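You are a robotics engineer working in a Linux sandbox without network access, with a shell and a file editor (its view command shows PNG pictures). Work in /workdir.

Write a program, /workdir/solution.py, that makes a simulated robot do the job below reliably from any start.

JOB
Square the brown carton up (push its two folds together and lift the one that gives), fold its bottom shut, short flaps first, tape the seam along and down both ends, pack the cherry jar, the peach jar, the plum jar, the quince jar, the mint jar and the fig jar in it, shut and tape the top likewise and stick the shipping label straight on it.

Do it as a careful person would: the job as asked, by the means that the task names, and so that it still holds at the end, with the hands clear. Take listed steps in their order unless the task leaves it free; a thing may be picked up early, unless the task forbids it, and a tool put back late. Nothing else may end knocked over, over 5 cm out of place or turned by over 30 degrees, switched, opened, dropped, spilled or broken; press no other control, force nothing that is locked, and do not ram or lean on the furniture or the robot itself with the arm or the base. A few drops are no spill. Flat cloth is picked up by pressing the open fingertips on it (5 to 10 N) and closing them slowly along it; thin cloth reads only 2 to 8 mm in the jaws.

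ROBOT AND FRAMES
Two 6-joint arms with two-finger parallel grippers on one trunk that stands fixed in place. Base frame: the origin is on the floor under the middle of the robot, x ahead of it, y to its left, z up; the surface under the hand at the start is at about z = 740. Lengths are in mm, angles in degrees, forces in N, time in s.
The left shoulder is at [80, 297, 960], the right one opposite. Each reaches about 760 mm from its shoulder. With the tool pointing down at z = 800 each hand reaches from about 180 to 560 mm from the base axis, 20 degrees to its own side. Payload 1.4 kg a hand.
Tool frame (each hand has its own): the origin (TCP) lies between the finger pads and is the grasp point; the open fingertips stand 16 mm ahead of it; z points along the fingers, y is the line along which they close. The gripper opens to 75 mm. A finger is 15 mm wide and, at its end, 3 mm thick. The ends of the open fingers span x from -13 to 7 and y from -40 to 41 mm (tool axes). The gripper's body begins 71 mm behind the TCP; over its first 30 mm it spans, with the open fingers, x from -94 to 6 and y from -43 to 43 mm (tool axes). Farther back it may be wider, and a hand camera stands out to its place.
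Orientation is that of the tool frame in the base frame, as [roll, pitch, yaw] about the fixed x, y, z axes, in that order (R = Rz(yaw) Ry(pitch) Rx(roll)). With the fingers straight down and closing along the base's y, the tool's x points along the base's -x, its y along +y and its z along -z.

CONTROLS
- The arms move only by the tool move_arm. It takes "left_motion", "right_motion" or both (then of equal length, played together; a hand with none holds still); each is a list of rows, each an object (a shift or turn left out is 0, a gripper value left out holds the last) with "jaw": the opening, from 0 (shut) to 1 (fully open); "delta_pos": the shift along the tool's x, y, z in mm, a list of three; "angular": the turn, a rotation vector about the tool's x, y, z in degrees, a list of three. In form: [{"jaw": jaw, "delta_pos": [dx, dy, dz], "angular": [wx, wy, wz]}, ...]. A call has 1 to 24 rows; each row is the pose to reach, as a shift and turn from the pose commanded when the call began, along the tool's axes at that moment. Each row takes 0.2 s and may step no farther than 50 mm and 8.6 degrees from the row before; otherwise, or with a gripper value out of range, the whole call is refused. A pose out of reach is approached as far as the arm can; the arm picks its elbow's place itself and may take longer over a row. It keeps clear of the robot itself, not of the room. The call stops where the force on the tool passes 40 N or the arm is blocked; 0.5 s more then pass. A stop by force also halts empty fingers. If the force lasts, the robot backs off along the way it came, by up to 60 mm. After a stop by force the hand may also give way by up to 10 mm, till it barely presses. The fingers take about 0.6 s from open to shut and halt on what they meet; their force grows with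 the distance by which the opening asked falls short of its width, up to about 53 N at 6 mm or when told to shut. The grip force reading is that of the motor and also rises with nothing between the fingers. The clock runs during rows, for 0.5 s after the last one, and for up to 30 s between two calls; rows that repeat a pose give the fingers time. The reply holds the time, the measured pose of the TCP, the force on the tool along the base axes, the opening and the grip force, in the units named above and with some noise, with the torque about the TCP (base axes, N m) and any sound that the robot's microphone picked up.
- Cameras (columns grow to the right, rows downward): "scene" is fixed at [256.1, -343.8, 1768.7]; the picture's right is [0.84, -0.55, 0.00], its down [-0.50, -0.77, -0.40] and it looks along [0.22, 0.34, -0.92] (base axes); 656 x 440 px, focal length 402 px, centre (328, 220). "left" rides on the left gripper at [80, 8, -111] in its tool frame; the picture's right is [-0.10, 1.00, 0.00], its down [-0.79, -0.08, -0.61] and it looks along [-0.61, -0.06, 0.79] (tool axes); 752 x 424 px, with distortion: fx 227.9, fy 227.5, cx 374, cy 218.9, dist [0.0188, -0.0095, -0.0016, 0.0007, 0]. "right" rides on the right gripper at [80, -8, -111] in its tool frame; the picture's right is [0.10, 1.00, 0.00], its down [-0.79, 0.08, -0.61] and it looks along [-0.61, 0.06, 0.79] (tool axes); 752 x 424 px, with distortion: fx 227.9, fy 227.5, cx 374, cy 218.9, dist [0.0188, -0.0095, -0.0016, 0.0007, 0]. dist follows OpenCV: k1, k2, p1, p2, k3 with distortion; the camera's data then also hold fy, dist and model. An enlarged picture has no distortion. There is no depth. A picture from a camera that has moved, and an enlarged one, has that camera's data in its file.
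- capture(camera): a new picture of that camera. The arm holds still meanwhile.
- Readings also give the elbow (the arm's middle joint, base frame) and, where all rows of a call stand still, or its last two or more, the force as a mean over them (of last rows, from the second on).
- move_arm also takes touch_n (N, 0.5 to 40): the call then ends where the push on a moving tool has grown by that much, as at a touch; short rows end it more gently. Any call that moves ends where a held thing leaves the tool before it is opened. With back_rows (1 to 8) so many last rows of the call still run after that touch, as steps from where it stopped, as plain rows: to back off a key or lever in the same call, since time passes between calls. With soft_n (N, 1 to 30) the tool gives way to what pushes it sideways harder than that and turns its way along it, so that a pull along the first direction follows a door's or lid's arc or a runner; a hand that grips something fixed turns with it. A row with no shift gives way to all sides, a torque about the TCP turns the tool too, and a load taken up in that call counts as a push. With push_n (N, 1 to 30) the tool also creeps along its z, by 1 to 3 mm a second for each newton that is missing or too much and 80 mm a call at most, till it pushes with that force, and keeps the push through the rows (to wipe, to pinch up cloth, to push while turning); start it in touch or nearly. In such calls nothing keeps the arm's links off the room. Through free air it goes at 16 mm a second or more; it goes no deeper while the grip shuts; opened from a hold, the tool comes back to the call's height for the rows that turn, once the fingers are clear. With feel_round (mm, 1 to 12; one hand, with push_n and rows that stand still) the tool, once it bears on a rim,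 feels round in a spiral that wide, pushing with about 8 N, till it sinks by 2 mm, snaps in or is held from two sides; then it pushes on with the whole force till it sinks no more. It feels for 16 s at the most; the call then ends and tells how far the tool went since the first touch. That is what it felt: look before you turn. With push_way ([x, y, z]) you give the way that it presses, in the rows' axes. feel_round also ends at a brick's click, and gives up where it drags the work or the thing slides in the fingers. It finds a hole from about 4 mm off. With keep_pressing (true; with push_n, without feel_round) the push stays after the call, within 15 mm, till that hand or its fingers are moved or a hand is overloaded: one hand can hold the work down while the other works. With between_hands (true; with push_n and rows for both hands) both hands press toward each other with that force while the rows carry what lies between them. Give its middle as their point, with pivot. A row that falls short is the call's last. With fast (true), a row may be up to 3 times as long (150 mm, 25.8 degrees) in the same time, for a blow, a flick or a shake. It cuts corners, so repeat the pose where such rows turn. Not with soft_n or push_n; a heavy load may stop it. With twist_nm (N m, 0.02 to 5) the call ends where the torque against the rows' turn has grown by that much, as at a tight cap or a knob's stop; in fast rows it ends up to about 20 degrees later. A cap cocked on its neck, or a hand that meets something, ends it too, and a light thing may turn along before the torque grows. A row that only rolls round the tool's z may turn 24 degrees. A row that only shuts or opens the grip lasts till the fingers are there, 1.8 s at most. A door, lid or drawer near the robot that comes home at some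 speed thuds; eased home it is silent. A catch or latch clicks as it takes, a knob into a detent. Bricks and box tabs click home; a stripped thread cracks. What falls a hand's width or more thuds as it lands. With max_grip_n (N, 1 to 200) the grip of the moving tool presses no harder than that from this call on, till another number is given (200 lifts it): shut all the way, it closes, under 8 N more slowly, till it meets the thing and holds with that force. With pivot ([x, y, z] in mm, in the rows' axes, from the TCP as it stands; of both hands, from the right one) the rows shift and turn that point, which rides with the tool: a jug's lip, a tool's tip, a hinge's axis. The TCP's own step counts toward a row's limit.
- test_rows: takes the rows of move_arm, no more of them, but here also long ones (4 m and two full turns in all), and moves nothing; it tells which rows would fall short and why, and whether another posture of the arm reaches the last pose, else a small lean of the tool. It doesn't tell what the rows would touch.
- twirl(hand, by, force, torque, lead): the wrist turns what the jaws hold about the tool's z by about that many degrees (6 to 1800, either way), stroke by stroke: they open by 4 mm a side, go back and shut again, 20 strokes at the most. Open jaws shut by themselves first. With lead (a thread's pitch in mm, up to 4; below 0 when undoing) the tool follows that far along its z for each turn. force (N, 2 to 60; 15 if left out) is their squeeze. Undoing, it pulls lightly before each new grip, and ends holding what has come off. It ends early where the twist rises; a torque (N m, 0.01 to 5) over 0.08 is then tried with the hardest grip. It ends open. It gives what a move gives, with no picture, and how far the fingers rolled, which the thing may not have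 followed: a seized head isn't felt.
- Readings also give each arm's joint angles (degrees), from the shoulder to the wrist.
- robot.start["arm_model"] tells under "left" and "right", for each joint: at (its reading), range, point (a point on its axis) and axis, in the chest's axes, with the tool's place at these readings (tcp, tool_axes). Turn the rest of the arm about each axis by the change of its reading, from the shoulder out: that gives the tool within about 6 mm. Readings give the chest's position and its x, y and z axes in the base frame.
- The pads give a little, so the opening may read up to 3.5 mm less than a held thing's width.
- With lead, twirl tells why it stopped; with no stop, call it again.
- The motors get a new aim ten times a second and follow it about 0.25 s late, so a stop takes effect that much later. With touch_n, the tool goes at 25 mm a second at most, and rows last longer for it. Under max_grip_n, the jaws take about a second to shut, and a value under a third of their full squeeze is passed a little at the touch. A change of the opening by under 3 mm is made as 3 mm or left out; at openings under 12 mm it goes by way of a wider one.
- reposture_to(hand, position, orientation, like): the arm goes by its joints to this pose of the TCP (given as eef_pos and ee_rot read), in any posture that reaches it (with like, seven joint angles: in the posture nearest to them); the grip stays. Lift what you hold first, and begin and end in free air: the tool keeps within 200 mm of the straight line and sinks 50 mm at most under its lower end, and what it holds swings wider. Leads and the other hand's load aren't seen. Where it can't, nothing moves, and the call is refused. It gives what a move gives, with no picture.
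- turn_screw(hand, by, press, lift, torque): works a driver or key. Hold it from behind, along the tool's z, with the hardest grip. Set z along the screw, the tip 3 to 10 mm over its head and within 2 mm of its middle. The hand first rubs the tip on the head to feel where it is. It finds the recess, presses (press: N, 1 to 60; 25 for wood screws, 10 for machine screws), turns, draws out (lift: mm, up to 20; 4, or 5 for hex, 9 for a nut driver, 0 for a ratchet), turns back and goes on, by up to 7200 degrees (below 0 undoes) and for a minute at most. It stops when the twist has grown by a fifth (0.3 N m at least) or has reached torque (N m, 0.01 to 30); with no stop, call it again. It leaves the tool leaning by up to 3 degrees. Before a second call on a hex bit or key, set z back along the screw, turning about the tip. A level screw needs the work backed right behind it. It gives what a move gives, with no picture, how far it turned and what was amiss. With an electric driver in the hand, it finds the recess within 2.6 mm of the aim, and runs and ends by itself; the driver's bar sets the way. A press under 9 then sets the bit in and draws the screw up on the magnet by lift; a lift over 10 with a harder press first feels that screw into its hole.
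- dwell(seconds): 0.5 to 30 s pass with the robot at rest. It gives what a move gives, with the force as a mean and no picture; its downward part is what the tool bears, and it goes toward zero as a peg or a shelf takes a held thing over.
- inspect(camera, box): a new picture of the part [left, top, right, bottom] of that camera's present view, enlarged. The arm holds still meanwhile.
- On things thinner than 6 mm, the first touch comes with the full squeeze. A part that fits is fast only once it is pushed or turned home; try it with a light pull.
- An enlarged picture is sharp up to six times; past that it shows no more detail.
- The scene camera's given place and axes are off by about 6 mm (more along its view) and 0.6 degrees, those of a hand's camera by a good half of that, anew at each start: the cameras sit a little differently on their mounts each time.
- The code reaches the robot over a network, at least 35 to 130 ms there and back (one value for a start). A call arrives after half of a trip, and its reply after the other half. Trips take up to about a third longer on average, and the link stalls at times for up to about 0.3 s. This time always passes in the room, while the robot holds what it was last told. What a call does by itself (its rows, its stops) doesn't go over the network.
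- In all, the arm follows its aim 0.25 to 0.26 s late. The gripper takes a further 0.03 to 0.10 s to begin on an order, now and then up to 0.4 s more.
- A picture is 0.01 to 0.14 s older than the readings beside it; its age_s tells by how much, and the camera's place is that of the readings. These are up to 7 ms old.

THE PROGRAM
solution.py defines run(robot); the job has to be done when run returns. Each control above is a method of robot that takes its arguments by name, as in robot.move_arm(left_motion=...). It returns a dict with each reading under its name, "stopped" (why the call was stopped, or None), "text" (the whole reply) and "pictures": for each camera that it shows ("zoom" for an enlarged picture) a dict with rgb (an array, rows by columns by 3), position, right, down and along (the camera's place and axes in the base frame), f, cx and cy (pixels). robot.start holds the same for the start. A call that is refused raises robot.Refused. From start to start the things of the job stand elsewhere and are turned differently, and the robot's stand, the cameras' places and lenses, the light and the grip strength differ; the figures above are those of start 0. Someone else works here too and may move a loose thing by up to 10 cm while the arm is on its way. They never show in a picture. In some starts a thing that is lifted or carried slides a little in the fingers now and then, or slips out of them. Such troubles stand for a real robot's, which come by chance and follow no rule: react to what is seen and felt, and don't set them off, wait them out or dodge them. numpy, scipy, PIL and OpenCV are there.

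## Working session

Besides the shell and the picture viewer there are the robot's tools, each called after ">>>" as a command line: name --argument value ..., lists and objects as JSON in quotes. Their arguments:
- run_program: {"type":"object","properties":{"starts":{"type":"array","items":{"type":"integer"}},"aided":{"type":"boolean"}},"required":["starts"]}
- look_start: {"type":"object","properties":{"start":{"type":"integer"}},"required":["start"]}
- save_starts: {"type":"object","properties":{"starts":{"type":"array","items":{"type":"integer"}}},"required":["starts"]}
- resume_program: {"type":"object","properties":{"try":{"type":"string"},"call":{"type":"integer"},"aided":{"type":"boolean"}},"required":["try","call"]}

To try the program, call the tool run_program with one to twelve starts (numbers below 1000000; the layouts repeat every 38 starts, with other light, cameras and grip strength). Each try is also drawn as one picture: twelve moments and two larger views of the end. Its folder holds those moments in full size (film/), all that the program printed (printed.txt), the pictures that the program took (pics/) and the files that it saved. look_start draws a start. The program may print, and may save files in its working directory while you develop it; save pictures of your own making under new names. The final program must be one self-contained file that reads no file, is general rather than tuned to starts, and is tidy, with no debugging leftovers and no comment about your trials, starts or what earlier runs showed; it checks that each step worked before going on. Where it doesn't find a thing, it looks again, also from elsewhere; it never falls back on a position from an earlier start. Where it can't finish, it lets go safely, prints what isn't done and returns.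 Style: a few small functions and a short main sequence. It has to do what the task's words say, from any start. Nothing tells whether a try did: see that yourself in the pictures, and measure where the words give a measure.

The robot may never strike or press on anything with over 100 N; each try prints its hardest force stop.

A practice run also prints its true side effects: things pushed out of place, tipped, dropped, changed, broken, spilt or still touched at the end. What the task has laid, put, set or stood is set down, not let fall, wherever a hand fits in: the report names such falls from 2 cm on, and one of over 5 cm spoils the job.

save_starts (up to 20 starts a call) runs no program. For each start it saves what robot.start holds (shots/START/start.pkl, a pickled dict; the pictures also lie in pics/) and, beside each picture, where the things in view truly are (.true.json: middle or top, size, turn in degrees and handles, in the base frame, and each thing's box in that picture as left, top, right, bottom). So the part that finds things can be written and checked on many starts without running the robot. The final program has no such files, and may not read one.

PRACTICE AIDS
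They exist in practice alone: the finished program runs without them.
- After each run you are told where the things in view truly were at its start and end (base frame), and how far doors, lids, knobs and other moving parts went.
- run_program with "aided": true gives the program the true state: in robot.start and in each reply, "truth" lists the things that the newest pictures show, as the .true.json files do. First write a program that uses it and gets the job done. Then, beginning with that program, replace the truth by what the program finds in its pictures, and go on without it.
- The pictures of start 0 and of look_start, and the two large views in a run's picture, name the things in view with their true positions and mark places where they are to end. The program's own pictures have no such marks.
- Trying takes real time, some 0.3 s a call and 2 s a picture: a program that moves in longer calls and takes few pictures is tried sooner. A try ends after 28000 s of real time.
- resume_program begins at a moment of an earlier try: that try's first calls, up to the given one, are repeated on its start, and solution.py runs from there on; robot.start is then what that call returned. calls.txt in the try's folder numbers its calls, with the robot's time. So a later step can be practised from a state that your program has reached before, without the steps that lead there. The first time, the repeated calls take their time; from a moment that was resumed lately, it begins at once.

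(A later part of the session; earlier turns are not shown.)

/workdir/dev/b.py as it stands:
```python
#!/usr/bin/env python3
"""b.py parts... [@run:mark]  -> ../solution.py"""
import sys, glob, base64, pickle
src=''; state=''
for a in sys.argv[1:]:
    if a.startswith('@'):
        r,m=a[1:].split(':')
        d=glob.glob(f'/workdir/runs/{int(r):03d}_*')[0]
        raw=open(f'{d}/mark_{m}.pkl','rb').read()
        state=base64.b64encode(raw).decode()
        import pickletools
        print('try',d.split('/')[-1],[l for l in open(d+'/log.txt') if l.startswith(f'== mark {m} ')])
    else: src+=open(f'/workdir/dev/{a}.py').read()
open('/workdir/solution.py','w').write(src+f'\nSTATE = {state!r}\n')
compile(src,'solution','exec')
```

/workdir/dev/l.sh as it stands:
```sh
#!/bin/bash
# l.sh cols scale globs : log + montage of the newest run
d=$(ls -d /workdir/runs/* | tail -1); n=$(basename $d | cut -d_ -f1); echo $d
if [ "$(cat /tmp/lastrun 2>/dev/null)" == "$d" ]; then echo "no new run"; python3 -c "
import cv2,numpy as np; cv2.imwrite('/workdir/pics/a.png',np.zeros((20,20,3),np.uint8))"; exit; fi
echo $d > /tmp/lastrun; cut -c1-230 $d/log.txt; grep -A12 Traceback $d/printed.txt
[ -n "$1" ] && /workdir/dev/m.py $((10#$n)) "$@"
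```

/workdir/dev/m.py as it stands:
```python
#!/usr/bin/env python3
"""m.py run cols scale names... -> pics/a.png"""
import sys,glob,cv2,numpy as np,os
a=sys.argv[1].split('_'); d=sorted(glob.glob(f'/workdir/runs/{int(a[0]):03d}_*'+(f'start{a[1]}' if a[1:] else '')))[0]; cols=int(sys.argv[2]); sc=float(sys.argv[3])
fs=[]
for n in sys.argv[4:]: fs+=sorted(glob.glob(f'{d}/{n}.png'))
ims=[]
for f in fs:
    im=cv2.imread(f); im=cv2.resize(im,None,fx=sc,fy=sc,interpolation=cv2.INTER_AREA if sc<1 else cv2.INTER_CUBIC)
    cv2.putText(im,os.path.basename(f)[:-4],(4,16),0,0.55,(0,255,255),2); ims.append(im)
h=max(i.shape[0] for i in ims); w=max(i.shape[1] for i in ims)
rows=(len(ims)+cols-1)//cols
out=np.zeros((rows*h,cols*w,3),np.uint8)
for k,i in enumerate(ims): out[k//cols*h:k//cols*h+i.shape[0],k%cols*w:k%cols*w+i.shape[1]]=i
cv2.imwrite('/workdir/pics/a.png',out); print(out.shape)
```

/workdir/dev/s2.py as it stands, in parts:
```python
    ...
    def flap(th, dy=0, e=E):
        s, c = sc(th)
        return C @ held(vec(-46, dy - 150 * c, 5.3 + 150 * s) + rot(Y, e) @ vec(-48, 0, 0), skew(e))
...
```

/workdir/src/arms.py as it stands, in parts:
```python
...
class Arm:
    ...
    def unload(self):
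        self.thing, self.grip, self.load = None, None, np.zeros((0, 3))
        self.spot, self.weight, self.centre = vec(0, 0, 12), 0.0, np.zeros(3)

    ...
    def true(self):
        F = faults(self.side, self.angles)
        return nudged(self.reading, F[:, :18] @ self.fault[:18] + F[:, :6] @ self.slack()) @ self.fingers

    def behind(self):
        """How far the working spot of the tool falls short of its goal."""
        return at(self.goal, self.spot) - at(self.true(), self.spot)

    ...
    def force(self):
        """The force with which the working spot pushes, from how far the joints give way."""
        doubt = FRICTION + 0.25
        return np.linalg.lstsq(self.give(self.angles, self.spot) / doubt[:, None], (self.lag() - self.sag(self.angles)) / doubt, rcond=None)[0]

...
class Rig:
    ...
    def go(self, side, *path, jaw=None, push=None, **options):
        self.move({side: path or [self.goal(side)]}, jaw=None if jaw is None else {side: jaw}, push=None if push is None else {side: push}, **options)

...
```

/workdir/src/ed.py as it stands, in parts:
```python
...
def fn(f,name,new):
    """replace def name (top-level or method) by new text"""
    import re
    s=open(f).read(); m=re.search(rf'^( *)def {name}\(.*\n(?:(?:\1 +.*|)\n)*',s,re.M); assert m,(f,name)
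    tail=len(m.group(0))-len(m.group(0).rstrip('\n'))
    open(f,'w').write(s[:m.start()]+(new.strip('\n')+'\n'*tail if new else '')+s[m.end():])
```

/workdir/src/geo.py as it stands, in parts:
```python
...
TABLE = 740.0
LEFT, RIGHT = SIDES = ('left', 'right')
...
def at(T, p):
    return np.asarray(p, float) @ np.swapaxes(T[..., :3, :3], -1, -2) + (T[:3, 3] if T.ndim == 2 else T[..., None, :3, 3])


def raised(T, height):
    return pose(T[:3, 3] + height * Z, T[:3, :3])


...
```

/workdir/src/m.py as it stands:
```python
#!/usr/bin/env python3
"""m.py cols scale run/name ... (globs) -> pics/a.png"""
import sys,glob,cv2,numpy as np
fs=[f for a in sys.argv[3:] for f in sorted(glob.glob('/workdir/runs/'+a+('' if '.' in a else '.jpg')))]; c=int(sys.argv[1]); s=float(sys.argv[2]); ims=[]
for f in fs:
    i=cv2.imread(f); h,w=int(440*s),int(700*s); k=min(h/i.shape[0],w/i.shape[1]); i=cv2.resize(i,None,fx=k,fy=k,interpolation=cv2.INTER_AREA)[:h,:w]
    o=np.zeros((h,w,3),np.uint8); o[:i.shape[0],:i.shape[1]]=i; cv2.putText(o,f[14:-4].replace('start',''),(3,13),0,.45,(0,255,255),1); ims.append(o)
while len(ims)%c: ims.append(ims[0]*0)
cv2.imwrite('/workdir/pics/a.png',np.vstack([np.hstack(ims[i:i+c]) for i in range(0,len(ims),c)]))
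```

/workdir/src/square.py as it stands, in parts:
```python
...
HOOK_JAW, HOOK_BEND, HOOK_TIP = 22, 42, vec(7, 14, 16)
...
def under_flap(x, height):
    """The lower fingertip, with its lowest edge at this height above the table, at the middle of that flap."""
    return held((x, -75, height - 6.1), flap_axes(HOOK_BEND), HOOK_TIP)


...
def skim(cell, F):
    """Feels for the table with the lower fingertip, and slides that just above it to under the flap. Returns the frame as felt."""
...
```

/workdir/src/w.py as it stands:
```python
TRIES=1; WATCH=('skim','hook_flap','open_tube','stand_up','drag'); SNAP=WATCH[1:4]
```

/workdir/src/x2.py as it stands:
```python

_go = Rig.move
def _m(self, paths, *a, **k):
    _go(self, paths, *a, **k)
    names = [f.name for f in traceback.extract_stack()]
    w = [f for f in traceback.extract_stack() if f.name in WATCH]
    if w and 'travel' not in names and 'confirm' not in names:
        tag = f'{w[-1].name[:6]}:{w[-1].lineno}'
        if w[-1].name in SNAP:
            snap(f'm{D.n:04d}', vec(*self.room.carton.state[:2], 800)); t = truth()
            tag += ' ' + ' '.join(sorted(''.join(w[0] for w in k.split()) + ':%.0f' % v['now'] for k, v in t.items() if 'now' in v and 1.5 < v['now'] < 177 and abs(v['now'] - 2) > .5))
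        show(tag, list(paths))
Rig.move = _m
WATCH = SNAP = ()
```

```bash
cd /workdir/src; cat fold.py tape.py pack.py
```

```text
# ---------------------------------------------------------------- folding the flaps

def flap_point(k, bend, off, radius):
    """A point this far off the outer face of flap k when it is bent in."""
    s, c = sincos(bend)
    crease = 111.75 * OUT[k] + 42 * Z if k % 2 else 76.75 * OUT[k] + 46 * Z
    return crease + radius * (c * Z - s * OUT[k]) + (CARD / 2 + 1 + off) * (c * OUT[k] + s * Z)


def on_short(k, bend, off=0):
    R = rot(Y, OUT[k, 0] * np.interp(bend, (0, 90, 150), (38, 35, 20))) @ frame(-Z, OUT[k])
    return held(flap_point(k, bend, off, 52), R, (np.interp(bend, (0, 60, 130), (-10, -2, 7)), 0, 16))


def on_long(k, bend, off=0, along=-50):
    return held(flap_point(k, bend, off, 57) + along * X, rot(X, -OUT[k, 1] * np.interp(bend, (0, 90), (28, 32))) @ rot(Y, -31) @ DOWN)


def on_first_long(k, bend, off=0):
    return on_long(k, bend, off, -70)


def across_shorts(height, reach=55):
    """The fingers' sloping edge lying level over the gap between the short flaps."""
    s, c = sincos(40)
    return held((-reach, 20, height), frame(-s * X - c * Z, Z), (-10, 0, 16))


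SHORTS, LONGS = {LEFT: 3, RIGHT: 1}, {LEFT: 2, RIGHT: 0}
SHORT_NEEDS = [(side, T) for side, k in SHORTS.items() for T in (raised(on_short(k, 0, 18), 30), on_short(k, 0, 18), on_short(k, 60), on_short(k, 135))]
LONG_NEEDS = [(side, on_long(k, bend, off)) for side, k in LONGS.items() for bend, off in ((0, 18), (90, 0))]
FIRST_LONG_NEEDS = [(RIGHT, across_shorts(46)), (RIGHT, across_shorts(130, 30)), (LEFT, on_first_long(0, 0, 18)), (LEFT, on_first_long(0, 90))]


def face_flaps(cell, F, finger, flaps):
    """Brings each hand's fingertips to its flap (flaps: side to k) as that stands."""
    bends = cell.room.carton.state[4:8]
    for side, k in flaps.items():
        cell.travel(side, raised(F @ finger(k, bends[k], 18), 30), jaw=0)
    confirm(cell)
    cell.move({side: [F @ finger(k, bends[k], off) for off in (15, 0)] for side, k in flaps.items()}, step=10)


def fold(cell, F, finger, flaps, bends):
    """Folds the flaps in through these bends, pushing harder or softer as the fingertips trail or lead."""
    forces = {side: max(norm(cell.arm[side].push), 3) for side in flaps}
    for bend in bends:
        s, c = sincos(bend)
        ways = {side: F[:3, :3] @ (-c * OUT[k] - s * Z) for side, k in flaps.items()}
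        cell.move({side: F @ finger(k, bend) for side, k in flaps.items()}, step=7, push={side: forces[side] * ways[side] for side in flaps})
        forces = {side: np.clip(forces[side] + 0.4 * cell.arm[side].behind() @ ways[side], 0, 18) for side in flaps}
    if max(cell.arm[side].behind() @ ways[side] for side in flaps) > 15:
        raise Trouble('a flap jams')


def leave_flaps(cell, F, finger, flaps, bend):
    """Gives the creases time to set, then lets the flaps spring back from this bend."""
    cell.call('dwell', seconds=10)
    rest = 0.64 * (bend - 8.5)
    cell.move({side: [F @ finger(k, b) for b in np.linspace(bend, rest, 4)[1:]] + [F @ finger(k, min(rest - 8, 65), 25)] for side, k in flaps.items()},
              step=12, push=dict.fromkeys(flaps, 0 * Z))
    cell.move({side: raised(cell.goal(side), 50) for side in flaps})
    cell.room.carton.state[4:8][list(flaps.values())] = rest


def check_flaps(cell, flaps, least):
    if see_carton(cell).state[4:8][list(flaps)].min() < least:
        raise Trouble('a flap is not folded')


def fold_shorts(cell, F, bend):
    face_flaps(cell, F, on_short, SHORTS)
    fold(cell, F, on_short, SHORTS, np.linspace(cell.room.carton.state[[5, 7]].min(), bend, 14)[1:])
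    leave_flaps(cell, F, on_short, SHORTS, bend)


def fold_bottom_shorts(cell):
    """They are pressed far into the empty carton, so that they stay down by themselves."""
    fold_shorts(cell, bring(cell, SHORT_NEEDS), 138)
    check_flaps(cell, (1, 3), 70)


def fold_bottom_longs(cell):
    F = bring(cell, LONG_NEEDS + TAPE_NEEDS + list(hugs(cell.room.carton)[0].items()), TAPE_BODY)
    face_flaps(cell, F, on_long, LONGS)
    fold(cell, F, on_long, LONGS, np.linspace(cell.room.carton.state[[4, 6]].min(), 90, 10)[1:])
    leave_flaps(cell, F, on_long, LONGS, 90)
    check_flaps(cell, (0, 2), 35)


def fold_top_shorts(cell):
    """They rise again over the jars, so the right hand holds them down until the first long flap is over them."""
    F, first = bring(cell, SHORT_NEEDS + FIRST_LONG_NEEDS), {LEFT: 0}
    fold_shorts(cell, F, 108)
    check_flaps(cell, (1, 3), 45)
    F = level(cell.room.carton)
    cell.travel(RIGHT, F @ across_shorts(135))
    cell.go(RIGHT, F @ across_shorts(72), step=12)
    cell.arm[RIGHT].spot = vec(-50, 0, -18)
    cell.go(RIGHT, F @ across_shorts(46), step=5, push=-8 * Z)
    face_flaps(cell, F, on_first_long, first)
    fold(cell, F, on_first_long, first, (10, 20, 30, 40))
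    cell.go(RIGHT, F @ across_shorts(70), F @ across_shorts(135, 30), push=0 * Z, step=12)
    cell.arm[RIGHT].unload()
    cell.rest(RIGHT)
    fold(cell, F, on_first_long, first, (50, 60, 70, 80, 90))
    leave_flaps(cell, F, on_first_long, first, 90)
    cell.room.carton.state[[5, 7]] = 88
    check_flaps(cell, (0,), 35)


def fold_top_longs(cell):
    """The right hand presses the first one down, and so holds the carton, while the left one folds the second."""
    F = bring(cell, LONG_NEEDS + TAPE_NEEDS, TAPE_BODY)
    face_flaps(cell, F, on_long, LONGS)
    fold(cell, F, on_long, {RIGHT: 0}, np.linspace(cell.room.carton.state[4], 90, 5)[1:])
    cell.go(RIGHT, push=-18 * Z)
    fold(cell, F, on_long, {LEFT: 2}, np.linspace(cell.room.carton.state[6], 90, 10)[1:])
    leave_flaps(cell, F, on_long, LONGS, 90)
    check_flaps(cell, (0, 2), 35)


# ---------------------------------------------------------------- taping

ROLLER, TOP = vec(104.5, -60, 29), 47.7


def gun_at(x, z, slope, y=0):
    """The gun upright over the seam, with its roller's middle here and its handle rising by slope toward the robot."""
    s, c = sincos(slope)
    return held((x, y, z), frame(-Y, vec(c, 0, -s)), ROLLER)


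def astride(bend):
    """The open fingers on both long flaps at this bend: pose and opening."""
    point = flap_point(2, bend, 0, 53)
    return held((-50, 0, point[2]), rot(Y, -20) @ DOWN, (-3, 0, 16)), 2 * point[1]


BESIDE_SEAM = touching((-50, 55, TOP), rot(X, -35) @ rot(Y, -15) @ DOWN)
TAPE_WAY = [gun_at(*stop) for stop in ((148, 90, 85), (145, -10, 85), (127, 72, 83), (-105, 63, 75), (-128, 63, 48), (-136, 30, 42), (-128.5, -12, 42), (-150, 110, 70))]
TAPE_NEEDS = [(RIGHT, G @ WORK_GRIP) for G in TAPE_WAY] + [(LEFT, astride(90)[0]), (LEFT, raised(astride(50)[0], 30)), (LEFT, BESIDE_SEAM)]
TAPE_BODY = np.vstack([at(G, Gun().outline()) for G in TAPE_WAY[:3]])


def press_seam(cell, F):
    first = min(cell.room.carton.state[[4, 6]].min(), 60)
    T, opening = astride(first)
    cell.travel(LEFT, raised(F @ T, 30), jaw=opening)
    confirm(cell)
    for bend in np.linspace(first, 90, 4):
        T, opening = astride(bend)
        cell.go(LEFT, F @ T, jaw=opening, push=-0.45 * max(bend - 45, 0) * Z, step=6)
    cell.room.carton.state[4:8] = 90


def draw_tape(cell, F):
    """Rolls up the far end, along the seam and down the near end; the left hand makes way once the tape holds the flaps."""
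    def roll(*stops, push=(0, 0), step=5):
        cell.go(RIGHT, *[F @ gun_at(*stop) @ cell.arm[RIGHT].grip for stop in stops], push=F[:3, :3] @ (push[0], 0, push[1]), step=step)

    roll((148, 90, 85), (145, -10, 85), step=25)
    roll((128, -10, 85), push=(-5, 0), step=4)
    roll((128, 48, 85), push=(-5, 2), step=8)
    roll((127, 71, 83), push=(0, 3))
    roll((104, 67, 83))
    roll((96, 63, 83), push=(0, -8))
    cell.lift(25, LEFT)
    cell.go(LEFT, raised(F @ BESIDE_SEAM, 40), jaw=0)
    cell.press({LEFT: F @ BESIDE_SEAM}, {LEFT: -12 * Z})
    roll((-105, 63, 75), push=(0, -5), step=10)
    roll((-113, 63, 55), push=(0, -2), step=8)
    roll((-128, 63, 48), (-136, 50, 42), (-136, 30, 42), step=8)
    roll((-128.5, 30, 42), push=(3, 0))
    roll((-128.5, -12, 42), push=(3, 0))
    roll((-140, -5, 45), (-145, 30, 50), (-150, 70, 60), (-150, 110, 70), step=8)
    roll((-100, 130, 70, -60), (-60, 130, 70, -120), step=12)


def tape_seam(cell):
    F = bring(cell, TAPE_NEEDS, TAPE_BODY, 1)
    take_gun(cell, [WORK_GRIP])
    cell.arm[RIGHT].spot = at(inv(cell.arm[RIGHT].grip), ROLLER)
    cell.travel(RIGHT, F @ gun_at(140, 130, 80, -110) @ cell.arm[RIGHT].grip)
    press_seam(cell, F)
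    draw_tape(cell, F)
    cell.lift(50, LEFT)
    cell.rest(LEFT)
    put(cell, RIGHT, cell.room.gun.state)
    check_flaps(cell, (0, 2), 75)


# ---------------------------------------------------------------- packing

SLOTS = [(row, end) for row in (1, -1) for end in (1, -1, 0)]


def into_slot(row, end, up=0, back=0):
    """The tool with a jar in a slot. A jar at an end goes in leaning, so that the hand clears the short flap, and rocks upright."""
    return pose((end * (45 - back), 39 * row, up - 39.7 - 4 * (end == 0)), rot(Y, -15 * end)) @ pose((25 * end, 0, 55), frame(-Z, row * Y))


def way_in(row, end):
    over = [pose((35 * end, 39 * row, height), rot(Y, -lean) @ frame(-Z, row * Y)) for height, lean in ((192, 14), (115, 4 + 6 * end))]
    return over + [into_slot(row, end, 25, 12), into_slot(row, end, 8)]


PACK_NEEDS = [(LEFT, T) for slot in SLOTS for T in way_in(*slot)]


def pack_jar(cell, row, end):
    F, room = bring(cell, PACK_NEEDS, enough=2 if cell.room.packed else 7), cell.room
    jar = max(room.jars, key=lambda jar: min(jar_grip(cell, LEFT, jar, (0,))[1], 9) - jar.state[1] / 200)
    take(cell, LEFT, jar, lambda: jar_grip(cell, LEFT, jar, (0,))[0])
    way = [F @ T for T in way_in(row, end)]
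    cell.travel(LEFT, way[0])
    confirm(cell)
    cell.go(LEFT, *way[1:], step=15)
    cell.go(LEFT, F @ into_slot(row, end, -1), step=4)
    cell.release(LEFT, (*at(F, (70 * end, 39 * row, 0))[:2], 0), 73 if end else 57)
    room.jars.remove(jar)
    room.packed.append(jar)
    cell.go(LEFT, F @ into_slot(row, end, 30), step=10)
    cell.go(LEFT, F @ into_slot(row, end, 45, 15), way[1], way[0])
    see_carton(cell)


def pack_jars(cell):
    while cell.room.jars:
        pack_jar(cell, *SLOTS[len(cell.room.packed)])


# ---------------------------------------------------------------- labelling

def nip(x, z, skew, y=0):
    """The fingertips here, pointing along x and 30 degrees down, to hold the label's end by its faces."""
    return held((x, y, z), rot(Y, 30) @ rot(Z, skew) @ frame(X, -Y))


def laying(skew):
    """The way that lays the drooping label on the flap, from its far end on."""
    return [nip(x, TOP + height, skew, -42) for x, height in ((0, 90), (-6, 68), (-22, 45), (-31, 28), (-39, 6))]


def dab(x, height=0):
    return touching((x, -38, TOP + height), rot(X, 20) @ rot(Y, -25) @ DOWN)


def peel_label(cell, skew):
    label = cell.room.label
    if not refind([cell.look(RIGHT, at(label.pose(), (0, 0, 75)), 260)], label):
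        raise Trouble('the label is not on its feeder')
    L = label.pose()
    cell.travel(RIGHT, L @ nip(-87, 82, skew), jaw=30)
    cell.go(RIGHT, L @ nip(-40, 75, skew), step=8)
    cell.go(RIGHT, L @ nip(-37, 85, skew), step=4)
    cell.grip(RIGHT, 0)
    cell.go(RIGHT, L @ nip(-35, 115, skew), step=5)
    cell.go(RIGHT, L @ nip(-32, 155, skew), L @ nip(-45, 200, skew), step=10)


def stick_label(cell):
    label, skews = cell.room.label, (-15, 0, 15, 30)
    options = [[label.pose() @ nip(x, z, skew) for x, z in ((-87, 82), (-37, 85), (-32, 155), (-45, 200))] for skew in skews]
    skew = skews[cell.easiest(RIGHT, options, [label], 30, np.abs(vec(*skews) - 25) / 15, 8)[0]]
    F = bring(cell, [(RIGHT, T) for T in laying(skew) + [nip(-100, TOP + 60, skew, -42), dab(38), dab(-38)]], enough=4)
    peel_label(cell, skew)
    way = [F @ T for T in laying(skew)]
    cell.go(RIGHT, *sweep(RIGHT, cell.goal(RIGHT), raised(way[0], 30)), way[0])
    cell.go(RIGHT, *way[1:], step=4)
    cell.go(RIGHT, F @ nip(-41, TOP + 12, skew, -42), jaw=12, hold=2)
    cell.go(RIGHT, F @ nip(-53, TOP + 18, skew, -42), F @ nip(-76, TOP + 26, skew, -42), step=4)
    cell.go(RIGHT, F @ nip(-100, TOP + 60, skew, -42), step=15)
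    cell.travel(RIGHT, F @ dab(38, 40), jaw=0)
    for x in (38, 0, -38):
        cell.press({RIGHT: [F @ dab(x, 20), F @ dab(x)]}, {RIGHT: -10 * Z})
        cell.lift(20, RIGHT)
    cell.rest()
```

```bash
cd /workdir/src; cat survey.py fetch.py room.py; cat b.py l.sh; cat ../runs/063*/log.txt | cut -c1-200
```

```text
# ---------------------------------------------------------------- looking round

CALIBRATION_GAZES = [((430, 20, 750), *way) for way in ((-50, 45, 90, 380), (-20, 45, -30, 380), (-20, 45, -90, 320), (-70, 75, -110, 320),
                                                        (-90, 40, -30, 320), (-60, 25, -60, 380), (-80, 30, 30, 380))]
SIDE_GAZES = [((560, 200, 770), -12, 52, 0, 400), ((520, 420, 770), 12, 52, 0, 400), ((260, 420, 770), 90, 60, 0, 340)]
MORE_GAZES = [((620, 60, 770), -25, 45, 0, 420), ((640, 400, 770), 10, 45, 0, 400), ((400, 540, 770), 45, 52, 0, 380), ((300, 150, 770), -80, 58, 0, 340)]


def calibrate(cell, view, doubt):
    """Learns the arms' faults from a view of the flat carton. Returns the doubt that is left of both."""
    carton, before, unknown = cell.room.carton, cell.room.carton.state, doubt[0, 0] > 900

    def fit(shift, doubt):
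        carton.state = before + np.r_[shift, np.zeros(9)]
        x, after, support = refine(view, carton, doubt, aim_error(view, carton), (14, 10, 6, 4, 3, 2, 2))
        return support * (x @ np.linalg.pinv(doubt, 1e-9) @ x < 60), carton.state + x[:12], x[12:], after

    fits = [fit((0, 0, yaw), doubt) for yaw in ((0, 180) if unknown else (0,))]
    if max(entry[0] for entry in fits) < 0.7:
        carton.state = before
        shift = search([view], carton, 130, 45, 10)
        moved = [fit(shift + (0, 0, yaw), doubt + np.diag(np.r_[50, 50, 10, np.zeros(57)] ** 2)) for yaw in ((0, 180) if unknown else (0,))]
        fits += [entry for entry in moved if entry[0] > 0.8]
    _, carton.state, change, after = max(fits + [(0.75 if unknown else 0.55, before, np.zeros(48), doubt)], key=lambda entry: entry[0])
    for side, part in zip(SIDES, change.reshape(2, 24)):
        cell.arm[side].learn(cell.arm[side].fault + part)
    return after


def tour(cell, side, gazes):
    for way in gazes:
        cell.go(side, *sweep(side, cell.goal(side), mirrored(side, *way)), step=45)
        yield cell.view(side)
    cell.go(side, *sweep(side, cell.goal(side), REST[side]), step=45)


def survey(cell):
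    """Calibrates both arms on the flat carton and finds the things."""
    room = cell.room
    cell.move({side: sweep(side, cell.goal(side), REST[side]) for side in SIDES}, jaw=dict.fromkeys(SIDES, 0), step=45)
    views = [cell.view(side) for side in SIDES]
    room.carton = Carton((420, 30, 0, 178, *[0] * 8))
    room.carton.state[:3] += search(views, room.carton, 200, 90, 14)
    doubt = np.diag(np.r_[50, 50, 10, np.zeros(9), FAULT_SPREAD, FAULT_SPREAD] ** 2)
    for view in views:
        doubt = calibrate(cell, view, doubt)
    close = []
    for side in SIDES:
        for k, view in enumerate(tour(cell, side, CALIBRATION_GAZES + SIDE_GAZES)):
            if k < len(CALIBRATION_GAZES):
                doubt = calibrate(cell, view, doubt)
            (close if k < len(CALIBRATION_GAZES) else views).append(view)
    if doubt[0, 0] > 100:
        raise Trouble('the flat carton was not found')
    room.carton.state[2] = wrapped(room.carton.state[2])
    room.find_table(views + close)
    for more in ([], MORE_GAZES):
        views += [view for side in SIDES if more for view in tour(cell, side, more)]
        room.find_fixtures(views)
        room.find_jars(views + close, 6)
        if room.gun and room.label and len(room.jars) == 6:
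            room.gun_home = Gun(room.gun.state)
            return
    raise Trouble('not all things were found')


def fit_flaps(views, carton, flaps):
    """Gives each of these flaps the bend that the views bear out clearly better than the expected one."""
    def score(k, bend):
        carton.state[4 + k] = bend
        borne, shown = contrast(views, carton, np.eye(4)[None], (4, 8))
        return borne[0] - 0.3 * shown[0]

    for k in flaps:
        expected = carton.state[4 + k]
        carton.state[4 + k] = max([expected, *range(-20, 95, 8)], key=lambda bend: score(k, bend) - abs(bend - expected) / 20 - 2 * (bend != expected))


def see_carton(cell, *sides):
    """Takes these hands (or both) to rest and finds the carton anew from there, else from nearer."""
    carton, sides = cell.room.carton, sides or SIDES
    cell.rest(*sides)
    views = [cell.view(side) for side in sides]
    for side in (*sides, None):
        refind(views, carton)
        if carton.state[3] < 172:
            fit_flaps(views, carton, range(4))
        if refind(views, carton):
            return carton
        if side:
            views.append(cell.look(side, carton.pose()[:3, 3], 400))
            cell.rest(side)
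    raise Trouble('the carton was not found')


def confirm(cell):
    """Makes sure, just before the hands close in, that the carton has not been moved."""
    carton, before = cell.room.carton, cell.room.carton.state
    seen = refind([cell.view(side) for side in SIDES], carton)
    change = carton.state - before
    if seen and (norm(change[:2]) > 12 or abs(change[2]) > 5):
        raise Trouble('the carton was moved')
    carton.state = before


# ---------------------------------------------------------------- picking up and putting down

def locate(cell, side, thing):
    """Finds a thing anew from where the hand is, else from elsewhere."""
    for distance in (None, 330, 420):
        view = cell.look(side, vec(*thing.state[:2], TABLE + 40), distance) if distance else cell.view(side)
        if cell.room.renew([view], thing):
            return
    raise Trouble(f'the {thing.name} was not found')


def take(cell, side, thing, choose):
    """Picks a thing up with the grip that choose gives for its present place. Returns the tool's pose in the thing's frame."""
    arm = cell.arm[side]
    for _ in range(4):
        T = choose()
        cell.travel(side, raised(T, 70), jaw=thing.opening)
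        grip = inv(thing.pose()) @ T
        locate(cell, side, thing)
        if norm(gap(cell.goal(side), raised(thing.pose() @ grip, 70))[:3]) < 12:
            T = thing.pose() @ grip
            cell.go(side, raised(T, 40), T, step=14, hold=1)
            grip = inv(thing.pose()) @ arm.true()
            if abs(cell.grip(side, 0) - thing.width) > 6:
                raise Trouble(f'the {thing.name} is not in the fingers')
            cell.load(side, thing, grip)
            cell.go(side, raised(T, 12), step=8)
            return grip
    raise Trouble(f'the {thing.name} does not keep still')


def put(cell, side, place):
    """Sets what the hand holds down at this x, y and yaw."""
    arm = cell.arm[side]
    T = placed(*place) @ arm.grip
    cell.travel(side, raised(T, 18))
    cell.go(side, raised(T, -1), step=5, hold=1)
    cell.release(side, place, arm.thing.opening)
    cell.go(side, raised(T, 70), step=18)


def jar_grips(side, spot, leans):
    azimuth = bearing(spot[:2] - (60, 300 * SIGN[side]))
    ways = [(lean, yaw) for lean in leans for yaw in (range(-105, 106, 15) if lean == 0 else (-25, 0, 25))]
    return [pose((*spot[:2], TABLE + 55 - lean / 8), rot(Z, azimuth + yaw) @ rot(Y, -lean) @ DOWN) for lean, yaw in ways], np.array(ways)


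def jar_grip(cell, side, jar, leans=(0, 15, 30, 40, 50, 57, 64)):
    """The best grip on a jar, upright if that can be, and its ease."""
    grips, ways = jar_grips(side, jar.state, leans)
    best, ease = cell.easiest(side, [[T, raised(T, 70)] for T in grips], [jar], 68, ways[:, 0] / 10 + np.abs(ways[:, 1]) / 100, 9)
    return grips[best], ease


def astray(spots, spare=0):
    """How far jars at these spots are from the store left of the work, where the left hand can take them from above."""
    reach = norm(spots[..., :2] - (60, 300), axis=-1)
    return np.maximum(315 + 2 * spare - spots[..., 1], 0) / 3 + np.maximum(reach + spare - 445, 0)


def store_jar(cell, side):
    """Sets the jar in this hand down in the store, or as far toward it as the hand can."""
    jar, grip = cell.arm[side].thing, cell.arm[side].grip
    spots = grid(np.arange(240, 640, 15), np.arange(-100, 600 if side == LEFT else 140, 15), range(-75, 76, 15))
    spots[:, 2] -= bearing(grip[:3, 1]) - 90
    spots[:, 2] += np.degrees(np.arctan2(spots[:, 1] - 300 * SIGN[side], spots[:, 0] - 60))
    costs = astray(spots, 15) / 8 - np.minimum(spots[:, 1], 540) / 150 - spots[:, 0] / 300
    place, ease = cell.best_place(spots, TABLE, [(side, grip), (side, raised(grip, 70))], np.vstack([disc(0, 0, 30, 27), 30 * Z]), [jar], disc(0, 0, 0, 25), costs, 68, 9)
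    put(cell, side, place if ease > 2 else jar.state)
    jar.moves += 1


def clear_jars(cell):
    """Stores the jars that stand in the way of the work or too far off to be packed."""
    while True:
        strays = [jar for jar in cell.room.jars if jar.moves < 3 and (astray(jar.state) > 0 or jar_grip(cell, LEFT, jar, (0,))[1] < 1)]
        eases = {(side, jar): min(jar_grip(cell, side, jar)[1], 7) - 5 * (side == RIGHT) - 3 * jar.moves + astray(jar.state) / 500 for side in SIDES for jar in strays}
        if not eases:
            return
        side, jar = max(eases, key=eases.get)
        cell.rest(OTHER[side])
        take(cell, side, jar, lambda: jar_grip(cell, side, jar)[0])
        store_jar(cell, side)


# The gun is moved with the hand's camera toward its butt, but can only be worked with the camera toward its roller.
CARRY_GRIPS = [pose((-125 + lean, -27, 23), rot(Y, -lean) @ DOWN) for lean in (20, 10, 0)]
WORK_GRIP = pose((-75.5, -27, 25), rot(Y, -25) @ DOWN @ rot(Z, 180))


def take_gun(cell, grips, *places):
    """Takes the gun by the one of these grips that best suits where it lies and these other places."""
    gun = cell.room.gun

    def choose():
        options = [[raised(G @ grip, h) for G in (gun.pose(), *places) for h in (0, 70)] for grip in grips]
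        return options[cell.easiest(RIGHT, options, [gun, cell.room.gun_home], 55, np.arange(len(grips)) / 2, 8)[0]][0]

    return take(cell, RIGHT, gun, choose)


def gun_park(cell, grips):
    """A place for the gun off to the right that suits these grips and the working grip."""
    gun, spots = cell.room.gun, grid(np.arange(200, 620, 15), np.arange(-660, -150, 15), range(-180, 180, 10))
    costs = np.maximum(at(frames(spots), gun.outline())[..., 1].max(1) + 400, 0) / 15
    needs = [(RIGHT, raised(grip, h)) for grip in grips + [WORK_GRIP] for h in (0, 70)]
    return cell.best_place(spots, TABLE, needs, gun.outline(), [gun], disc(0, 0, 0, 60), costs, 55, 12)[0]


def park_gun(cell):
    """Lays the gun out of the way, turned so that it can be taken for work."""
    grip = take_gun(cell, CARRY_GRIPS)
    put(cell, RIGHT, gun_park(cell, [grip]))
    cell.rest(RIGHT)


def return_gun(cell):
    home, cell.room.kept = cell.room.gun_home, None
    take_gun(cell, CARRY_GRIPS, home.pose())
    put(cell, RIGHT, home.state)


# ---------------------------------------------------------------- the room

def likeliest(views, thing, shifts, offsets):
    """The state among these shifts that lays the thing's rim best on the views, and how well it does."""
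    borne, shown = contrast(views, thing, moves_about(vec(*thing.state[:2], 0), shifts * (1, 1, 0), shifts * Z), offsets)
    score = borne / (shown + shown.max() / 8 + 1)
    return thing.state + shifts[score.argmax()], score.max()


def pinpoint(views, thing):
    """Fits the thing, whose state is nearly right, to the views that show it well. Returns the best support."""
    n, best = len(thing.state), 0.0
    doubt = np.diag(np.r_[thing.spread(), np.zeros(48)] ** 2)
    for view in views:
        x, after, support = refine(view, thing, doubt)
        if support > 0.5:
            thing.state, doubt = thing.state + x[:n], after
        best = max(best, support)
    return best


def refind(views, thing):
    """Fits a known thing anew, where it was or moved off by a hand's width. Returns whether the views show it."""
    before, fits = thing.state, []
    for radius, swing, step in ((12, 6, 4), (120, thing.swing, 8)):
        thing.state = before + np.r_[search(views, thing, radius, swing, step), np.zeros(len(before) - 3)]
        fits.append((pinpoint(views, thing), thing.state))
        if fits[-1][0] > 0.8:
            break
    support, thing.state = max(fits + [(0.6, before)], key=lambda fit: fit[0])
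    return support > 0.6


def lid_scores(views, spots):
    """How much a pale lid with a golden rim all round seems to lie over each spot."""
    ring, tops = disc(0, 0, 0, 1), np.column_stack([spots, np.full(len(spots), TABLE + LID)])
    borne = shown = 0
    for view in views:
        ray = view.camera()[:3, 3] - tops
        (inner, seen), (rim, also) = [view.sample(view.rgb, tops[:, None] + r * ring) for r in (11, 21)]
        signs = np.clip([(inner[..., 2] - rim[..., 2]) / (inner[..., 2] + rim[..., 2] + 20) / 0.18,
                         (rim[..., 0] - rim[..., 2]) / (rim.sum(-1) + 20) / 0.1 + 0.9,
                         (inner.min(-1) / (inner.max(-1) + 20) - 0.4) / 0.12], -1, 1).min(0)
        weight = (500 * ray[:, 2] / norm(ray, axis=1) ** 2) ** 2 * (seen & also).all(1)
        borne, shown = borne + weight * (signs.mean(1) - 0.7 * signs.std(1)), shown + weight
    return borne / (shown + 0.5)


class Room:
    """The table and what is known to stand on it."""
    SPOTS = grid(np.arange(150, 850, 5), np.arange(-700, 700, 5))

    def __init__(self):
        self.carton = self.gun = self.gun_home = self.kept = self.label = self.board = self.rim = None
        self.jars, self.packed, self.lifted = [], [], []

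    def things(self):
        return [thing for thing in (self.carton, self.gun, self.kept, self.label, self.board, *self.jars) if thing and thing not in self.lifted]

    def clearance(self, points, but=(), radii=0):
        """How far each set of points, or balls, keeps from all things but these."""
        return np.min([(distance(points, *part) - radii).min(-1) for thing in self.things() if thing not in but for part in thing.solids()], 0)

    def inland(self, points):
        """How far each point lies inside the table's edge."""
        along = unit(np.roll(self.rim, -1, 0) - self.rim)
        d = points[..., None, :2] - self.rim
        return (along[:, 0] * d[..., 1] - along[:, 1] * d[..., 0]).min(-1)

    def find_table(self, views):
        samples = [view.sample(view.tints['teal'], np.column_stack([self.SPOTS, np.full(len(self.SPOTS), TABLE)])) for view in views]
        teal, seen = sum((tint > 0) & seen for tint, seen in samples), sum(seen for _, seen in samples)
        top = cv2.morphologyEx(((teal > 0.75 * seen) & (teal > 0)).reshape(140, -1).astype(np.uint8), cv2.MORPH_OPEN, np.ones((5, 5)))
        self.rim = cv2.approxPolyDP(cv2.convexHull(self.SPOTS[top.ravel() > 0].astype('f4')), 5, True)[:, 0].astype(float)

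    def find_fixtures(self, views):
        """Looks for those of the gun, the label and the sheet that are not yet found."""
        def found(thing, bounds, steps, offsets):
            thing.state, score = likeliest(views, thing, spread(bounds, steps), offsets)
            return thing if score > 0.28 and pinpoint(views, thing) > 0.7 else None

        self.board = self.board or found(Board((680, 0, 0)), (220, 300, 40), (14, 20, 5), (12, 25))
        self.label = self.label or found(Label((550, 0, 0)), (290, 640, 60), (13, 13, 15), (7, 14))
        self.gun = self.gun or found(Gun(likeliest(views, Hub((450, 0, 0)), spread((320, 650, 0), (8, 8, 1)), (6, 10))[0]), (8, 8, 180), (4, 4, 2), (5, 9))

    def likeliest_lid(self, views, spots, but=()):
        """The free one of these spots over which the views best show a lid, and how well they do."""
        spots = spots[(self.inland(spots) > 10) & (self.clearance(np.column_stack([spots, np.full(len(spots), TABLE + 5)])[:, None], but) > 15)]
        if not len(spots):
            return None, 0
        spots = spots[lid_scores(views, spots).argmax()] + spread((5, 5), (1, 1))
        scores = lid_scores(views, spots)
        return spots[scores >= scores.max() - 0.1].mean(0), scores.max()

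    def find_jars(self, views, count):
        while len(self.jars) < count:
            spot, score = self.likeliest_lid(views, self.SPOTS)
            if score < 0.22:
                break
            self.jars.append(Jar((*spot, 0)))

    def renew(self, views, thing):
        """Finds a known thing anew; returns whether the views show it."""
        if thing not in self.jars:
            return refind(views, thing)
        for radius, least in ((12, 0.25), (140, 0.4)):
            spot, score = self.likeliest_lid(views, thing.state[:2] + spread((radius, radius), (3, 3)), [thing])
            if score > least:
                thing.state = vec(*spot, thing.state[2])
                return True
        return False
#!/usr/bin/env python3
"""b.py final | b.py LAST [RUN_startN:step] [extra.py ...]"""
import sys,base64,zlib,re
P='geo arms sight things room plan survey fetch shift square fold tape pack main'.split()
src=''.join(open(f'/workdir/src/{p}.py').read() for p in P)
if sys.argv[1]!='final':
    st={}; extra=''
    for a in sys.argv[2:]:
        if ':' in a:
            run,k=a.split(':'); st[a]=(int(k),base64.b64encode(zlib.compress(open(f'/workdir/runs/{run}/mark{k}.pkl','rb').read())).decode())
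            print(run,re.findall(rf'== {k} \w+ call \d+',open(f'/workdir/runs/{run}/log.txt').read()))
        else: extra+=open('/workdir/src/'+a).read()
    src+=open('/workdir/src/dev.py').read()+f'\nLAST={int(sys.argv[1])}\nSTATE={st!r}\n'+extra
open('/workdir/solution.py','w').write(src); compile(src,'solution.py','exec'); print(src.count('\n'),'lines')
#!/bin/bash
for d in /workdir/runs/$1*; do echo "#### $(basename $d)"; grep -vE "${2:-^$}" $d/log.txt | cut -c1-${3:-230}; done
== 3 square_up call 106 t 0
 at [512 44 3] ease 18
 [112] hook_f:1362 | l [507 127 758] off [1 -3 2] P[1 -2 -4] w0.0
 [114] hook_f:1362 | l [510 127 754] off [3 -3 -2] P[-0 -1 -11] w0.0
 [115] skim:1343 | r [377 -41 748] off [0 -2 -0] P[1 0 1] w22.0
 [116] skim:1345 | r [378 -40 743] off [1 -1 3] P[4 2 -3] w22.0
 [117] skim:1350 | r [378 -44 748] off [3 -4 2] P[-3 -1 2] w22.0
 [118] skim:1350 | r [379 -42 744] off [-0 -3 0] P[7 3 -8] w22.0
 [119] skim:1350 | r [382 -40 744] off [-3 -1 -0] P[15 4 -15] w22.0
 [120] STOP stopped in row 2 (right hand): the force on the tool passed its limit at 40 N (the re []
TROUBLE 1 stopped in row 2 (right hand): the force on the to check:320 < skim:1350 < hook_flap:1363 < square_up:1421
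 [122] | l [509 127 755] off [1 1 1] P[0 -1 -1] w0.0 | r [383 -38 744] off [-0 0 0] P[1 0 -1] w22.0
 [123] tr1 est [512 44 3 178 0 0 0 0] bbf:0 fbf:0 ftf:0 lbf:0 ltf:0 lw:2 rbf:-0
FAILED Trouble('square_up') attempt:1748
 [123] | l [509 127 755] off [1 1 1] P[0 -1 -1] w0.0 | r [383 -38 744] off [-0 0 0] P[1 0 -1] w22.0
 [124] fail est [512 44 3 178 0 0 0 0] bbf:0 fbf:0 ftf:0 lbf:0 ltf:0 lw:2 rbf:-0
```

```bash
cd /workdir/src; cat ed.py; cat > /tmp/e.py <<'E'
from ed import *
fn('square.py','skim','''def skim(cell, F):
    """Feels for the table with the lower fingertip, and glides that just above it to under the flap. Returns the frame as felt."""
    arm, rise = cell.arm[RIGHT], 0
    arm.spot = HOOK_TIP
    cell.go(RIGHT, F @ under_flap(-150, 9), step=12)
    for height in range(2, -14, -3):
        cell.go(RIGHT, F @ under_flap(-150, height), step=3)
        if arm.behind()[2] < -3.5:
            break
    F = raised(F, at(arm.true(), HOOK_TIP)[2] - TABLE)
    cell.go(RIGHT, F @ under_flap(-154, 8), F @ under_flap(-148, 6), step=3)
    for x in (-141, -134, -128, -122, -117, -113):
        cell.go(RIGHT, F @ under_flap(x, 4.5 + rise), step=3)
        rise += 0.5 * (arm.behind()[2] - rise) + 2 * (arm.force()[2] < -5)
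    arm.unload()
    return F
''')
E
python3 /tmp/e.py; ./b.py 3 062_start9:3 x2.py w.py
```

```text
def sub(f,a,b,n=1):
    s=open(f).read(); assert a in s,(f,a); open(f,'w').write(s.replace(a,b) if n==0 else s.replace(a,b,n))
def fn(f,name,new):
    """replace def name (top-level or method) by new text"""
    import re
    s=open(f).read(); m=re.search(rf'^( *)def {name}\(.*\n(?:(?:\1 +.*|)\n)*',s,re.M); assert m,(f,name)
    tail=len(m.group(0))-len(m.group(0).rstrip('\n'))
    open(f,'w').write(s[:m.start()]+(new.strip('\n')+'\n'*tail if new else '')+s[m.end():])
062_start9 ['== 3 square_up call 106']
1874 linesTraceback (most recent call last):
  File "/tmp/e.py", line 1, in <module>
    from ed import *
ModuleNotFoundError: No module named 'ed'
```

>>> resume_program --try "062_start9" --call 106 --aided true

```text
start 9: the program ran to its end; ended at 269 s after 31 calls; force stops 0; side effects: none; picture: runs/064_start9/film.png
truly, at the start (base frame, mm): brown carton middle [508.0, 115.0, 742.0], turned -87.0 degrees; cherry jar middle [434.0, 298.0, 770.0], turned 159.0 degrees; brown carton inside top [468.0, 113.0, 818.0], turned -87.0 degrees; peach jar middle [330.0, 244.0, 770.0], turned -130.0 degrees; plum jar middle [525.0, 525.0, 770.0], turned -178.0 degrees; quince jar middle [695.0, 195.0, 770.0], turned 15.0 degrees; mint jar middle [350.0, 395.0, 770.0], turned -92.0 degrees; fig jar middle [594.0, 511.0, 770.0], turned -88.0 degrees; shipping label middle [552.0, -402.0, 815.0], turned -97.0 degrees; brown carton back bottom flap middle [433.0, -39.0, 751.0], turned to 0.0 degrees (shut 90.0, open 0.0); brown carton right bottom flap middle [439.0, -74.0, 744.0], turned to -0.0 degrees (shut 90.0, open 0.0); brown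 carton front bottom flap middle [424.0, 110.0, 742.0], turned to 0.0 degrees (shut 90.0, open 0.0); brown carton left bottom flap middle [426.0, 146.0, 748.0], turned to 0.0 degrees (shut 90.0, open 0.0); brown carton back wall middle [516.0, -35.0, 751.0], turned to 178.0 degrees (shut 90.0, open 0.0); brown carton left wall middle [506.0, 150.0, 748.0], turned to 2.0 degrees (shut 90.0, open 0.0); brown carton back top flap middle [600.0, -30.0, 751.0], turned to 0.0 degrees (shut 90.0, open 0.0)
truly, at the end (base frame, mm): brown carton middle [510.0, 115.0, 742.0], turned -86.0 degrees; cherry jar middle [425.0, 338.0, 770.0], turned -133.0 degrees; brown carton inside top [470.0, 112.0, 818.0], turned -86.0 degrees; peach jar middle [470.0, 398.0, 770.0], turned -29.0 degrees; plum jar middle [350.0, 504.0, 770.0], turned 100.0 degrees; quince jar middle [407.0, 552.0, 770.0], turned 137.0 degrees; mint jar middle [350.0, 395.0, 770.0], turned -92.0 degrees; fig jar middle [457.0, 472.0, 770.0], turned -39.0 degrees; shipping label middle [552.0, -402.0, 815.0], turned -97.0 degrees; brown carton back bottom flap middle [438.0, -41.0, 751.0], turned to 0.4 degrees (shut 90.0, open 0.0); brown carton right bottom flap middle [444.0, -76.0, 744.0], turned to -0.1 degrees (shut 90.0, open 0.0); brown carton left wall middle [507.0, 150.0, 748.0], turned to 2.0 degrees (shut 90.0, open 0.0); brown carton back wall middle [521.0, -35.0, 751.0], turned to 178.0 degrees (shut 90.0, open 0.0); brown carton left bottom flap middle [427.0, 144.0, 748.0], turned to 0.0 degrees (shut 90.0, open 0.0); brown carton front bottom flap middle [426.0, 108.0, 742.0], turned to 0.0 degrees (shut 90.0, open 0.0); brown carton left top flap middle [587.0, 156.0, 748.0], turned to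 0.0 degrees (shut 90.0, open 0.0)
truly, parts that move: brown carton back bottom flap turns from 90 (shut) to 0 (open) degrees: 0 at the start, -3.7 to 0.4 on the way, 0.4 at the end; brown carton right bottom flap turns from 90 (shut) to 0 (open) degrees: -0 at the start, -0.1 to 0.5 on the way, -0.1 at the end; brown carton front bottom flap turns from 90 (shut) to 0 (open) degrees: 0 at the start, 0 to 0 on the way, 0 at the end; brown carton left bottom flap turns from 90 (shut) to 0 (open) degrees: 0 at the start, 0 to 0 on the way, 0 at the end; brown carton back wall turns from 90 (shut) to 0 (open) degrees: 178 at the start, 178 to 178 on the way, 178 at the end; brown carton left wall turns from 90 (shut) to 0 (open) degrees: 2 at the start, 2 to 2 on the way, 2 at the end; brown carton back top flap turns from 90 (shut) to 0 (open) degrees: 0 at the start, 0 to 0 on the way, 0 at the end; brown carton left top flap turns from 90 (shut) to 0 (open) degrees: 0 at the start, 0 to 0 on the way, 0 at the end
```

```bash
cd /workdir/src; PYTHONPATH=. python3 /tmp/e.py && ./b.py 3 062_start9:3 x2.py w.py; echo 'import sys; sys.path.insert(0,"/workdir/src")' > /dev/null; cat > e <<'E'
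#!/bin/bash
cd /workdir/src; (echo 'from ed import *'; cat) | OMP_NUM_THREADS=1 python3 -
E
chmod +x e
```

```text
062_start9 ['== 3 square_up call 106']
1875 lines
```

>>> resume_program --try "062_start9" --call 106 --aided true

```text
start 9: the program ran to its end; ended at 272 s after 32 calls; force stops 0; side effects: none; picture: runs/065_start9/film.png
truly, at the start (base frame, mm): brown carton middle [508.0, 115.0, 742.0], turned -87.0 degrees; cherry jar middle [434.0, 298.0, 770.0], turned 159.0 degrees; brown carton inside top [468.0, 113.0, 818.0], turned -87.0 degrees; peach jar middle [330.0, 244.0, 770.0], turned -130.0 degrees; plum jar middle [525.0, 525.0, 770.0], turned -178.0 degrees; quince jar middle [695.0, 195.0, 770.0], turned 15.0 degrees; mint jar middle [350.0, 395.0, 770.0], turned -92.0 degrees; fig jar middle [594.0, 511.0, 770.0], turned -88.0 degrees; shipping label middle [552.0, -402.0, 815.0], turned -97.0 degrees; brown carton back bottom flap middle [433.0, -39.0, 751.0], turned to 0.0 degrees (shut 90.0, open 0.0); brown carton right bottom flap middle [439.0, -74.0, 744.0], turned to -0.0 degrees (shut 90.0, open 0.0); brown carton front bottom flap middle [424.0, 110.0, 742.0], turned to 0.0 degrees (shut 90.0, open 0.0); brown carton left bottom flap middle [426.0, 146.0, 748.0], turned to 0.0 degrees (shut 90.0, open 0.0); brown carton back wall middle [516.0, -35.0, 751.0], turned to 178.0 degrees (shut 90.0, open 0.0); brown carton left wall middle [506.0, 150.0, 748.0], turned to 2.0 degrees (shut 90.0, open 0.0); brown carton back top flap middle [600.0, -30.0, 751.0], turned to 0.0 degrees (shut 90.0, open 0.0)
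truly, at the end (base frame, mm): brown carton middle [510.0, 115.0, 742.0], turned -85.0 degrees; cherry jar middle [425.0, 338.0, 770.0], turned -133.0 degrees; brown carton inside top [470.0, 111.0, 818.0], turned -85.0 degrees; peach jar middle [470.0, 398.0, 770.0], turned -29.0 degrees; plum jar middle [350.0, 504.0, 770.0], turned 100.0 degrees; quince jar middle [407.0, 552.0, 770.0], turned 137.0 degrees; mint jar middle [350.0, 395.0, 770.0], turned -92.0 degrees; fig jar middle [457.0, 472.0, 770.0], turned -39.0 degrees; shipping label middle [552.0, -402.0, 815.0], turned -97.0 degrees; brown carton back bottom flap middle [438.0, -41.0, 751.0], turned to 0.5 degrees (shut 90.0, open 0.0); brown carton right bottom flap middle [444.0, -76.0, 744.0], turned to -0.1 degrees (shut 90.0, open 0.0); brown carton left wall middle [507.0, 150.0, 748.0], turned to 2.0 degrees (shut 90.0, open 0.0); brown carton back wall middle [521.0, -35.0, 751.0], turned to 178.0 degrees (shut 90.0, open 0.0); brown carton left bottom flap middle [427.0, 143.0, 748.0], turned to 0.0 degrees (shut 90.0, open 0.0); brown carton front bottom flap middle [426.0, 108.0, 742.0], turned to 0.0 degrees (shut 90.0, open 0.0); brown carton left top flap middle [587.0, 156.0, 748.0], turned to -0.0 degrees (shut 90.0, open 0.0)
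truly, parts that move: brown carton back bottom flap turns from 90 (shut) to 0 (open) degrees: 0 at the start, -3.7 to 0.5 on the way, 0.5 at the end; brown carton right bottom flap turns from 90 (shut) to 0 (open) degrees: -0 at the start, -0.1 to -0 on the way, -0.1 at the end; brown carton front bottom flap turns from 90 (shut) to 0 (open) degrees: 0 at the start, 0 to 0 on the way, 0 at the end; brown carton left bottom flap turns from 90 (shut) to 0 (open) degrees: 0 at the start, 0 to 0 on the way, 0 at the end; brown carton back wall turns from 90 (shut) to 0 (open) degrees: 178 at the start, 178 to 178 on the way, 178 at the end; brown carton left wall turns from 90 (shut) to 0 (open) degrees: 2 at the start, 2 to 2 on the way, 2 at the end; brown carton back top flap turns from 90 (shut) to 0 (open) degrees: 0 at the start, 0 to 0 on the way, 0 at the end; brown carton left top flap turns from 90 (shut) to 0 (open) degrees: 0 at the start, 0 to 0 on the way, -0 at the end
```

```bash
cd /workdir/src; ./l.sh 065
```

```text
#### 065_start9
== 3 square_up call 106 t 0
 at [512 44 3] ease 18
 [112] hook_f:1363 | l [507 128 757] off [0 -2 1] P[1 -2 -3] w0.0
 [114] hook_f:1363 | l [509 127 754] off [2 -3 -2] P[0 -0 -11] w0.0
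 [115] skim:1343 | r [365 -43 747] off [-2 -3 -2] P[1 0 0] w22.0
 [116] skim:1345 | r [367 -44 743] off [0 -4 1] P[3 1 -2] w22.0
 [117] skim:1345 | r [368 -42 744] off [1 -3 5] P[8 3 -8] w22.0
 [118] skim:1349 | r [368 -41 748] off [-1 -1 -2] P[3 1 -3] w22.0
 [119] skim:1351 | r [375 -39 748] off [-1 -0 -1] P[5 2 -6] w22.0
 [120] skim:1351 | r [381 -38 748] off [-2 1 -3] P[1 0 -2] w22.0
 [121] skim:1351 | r [389 -39 750] off [0 -0 -1] P[3 1 -4] w22.0
 [122] skim:1351 | r [393 -38 748] off [-2 1 -2] P[5 1 -6] w22.0
 [123] skim:1351 | r [397 -39 747] off [-3 -1 -6] P[-1 0 1] w22.0
 [124] skim:1351 | r [397 -40 745] off [-7 -2 -8] P[4 1 -3] w22.0
 [126] hook_f:1365 | r [400 -33 766] off [-6 0 -7] P[-2 -2 3] w22.0
 [128] hook_f:1366 | r [425 -29 810] off [-1 2 -1] P[-0 -0 -0] w22.0
 [130] hook_f:1367 | r [451 -35 785] off [0 1 0] P[5 2 -3] w22.0
 [132] hook_f:1368 | r [444 -36 778] off [-0 1 0] P[1 -0 -0] w0.0
 [134] hook_f:1369 | l [510 126 757] off [4 -4 1] P[0 -1 -4] w0.0
 [136] hook_f:1369 | l [506 128 796] off [-0 -2 0] P[-1 2 3] w0.0
TROUBLE 1 the flap is not in the fingers hook_flap:1371 < square_up:1422
 [136] | l [506 128 796] off [-0 -2 0] P[-1 2 3] w0.0 | r [444 -36 778] off [-0 1 0] P[1 -0 -0] w0.0
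 [137] tr1 est [512 44 3 178 0 0 0 0] bbf:0 bw:178 fbf:0 lbf:0 ltf:-0 lw:2 rbf:-0
FAILED Trouble('square_up') attempt:1749
 [137] | l [506 128 796] off [-0 -2 0] P[-1 2 3] w0.0 | r [444 -36 778] off [-0 1 0] P[1 -0 -0] w0.0
 [138] fail est [512 44 3 178 0 0 0 0] bbf:0 bw:178 fbf:0 lbf:0 ltf:-0 lw:2 rbf:-0
```

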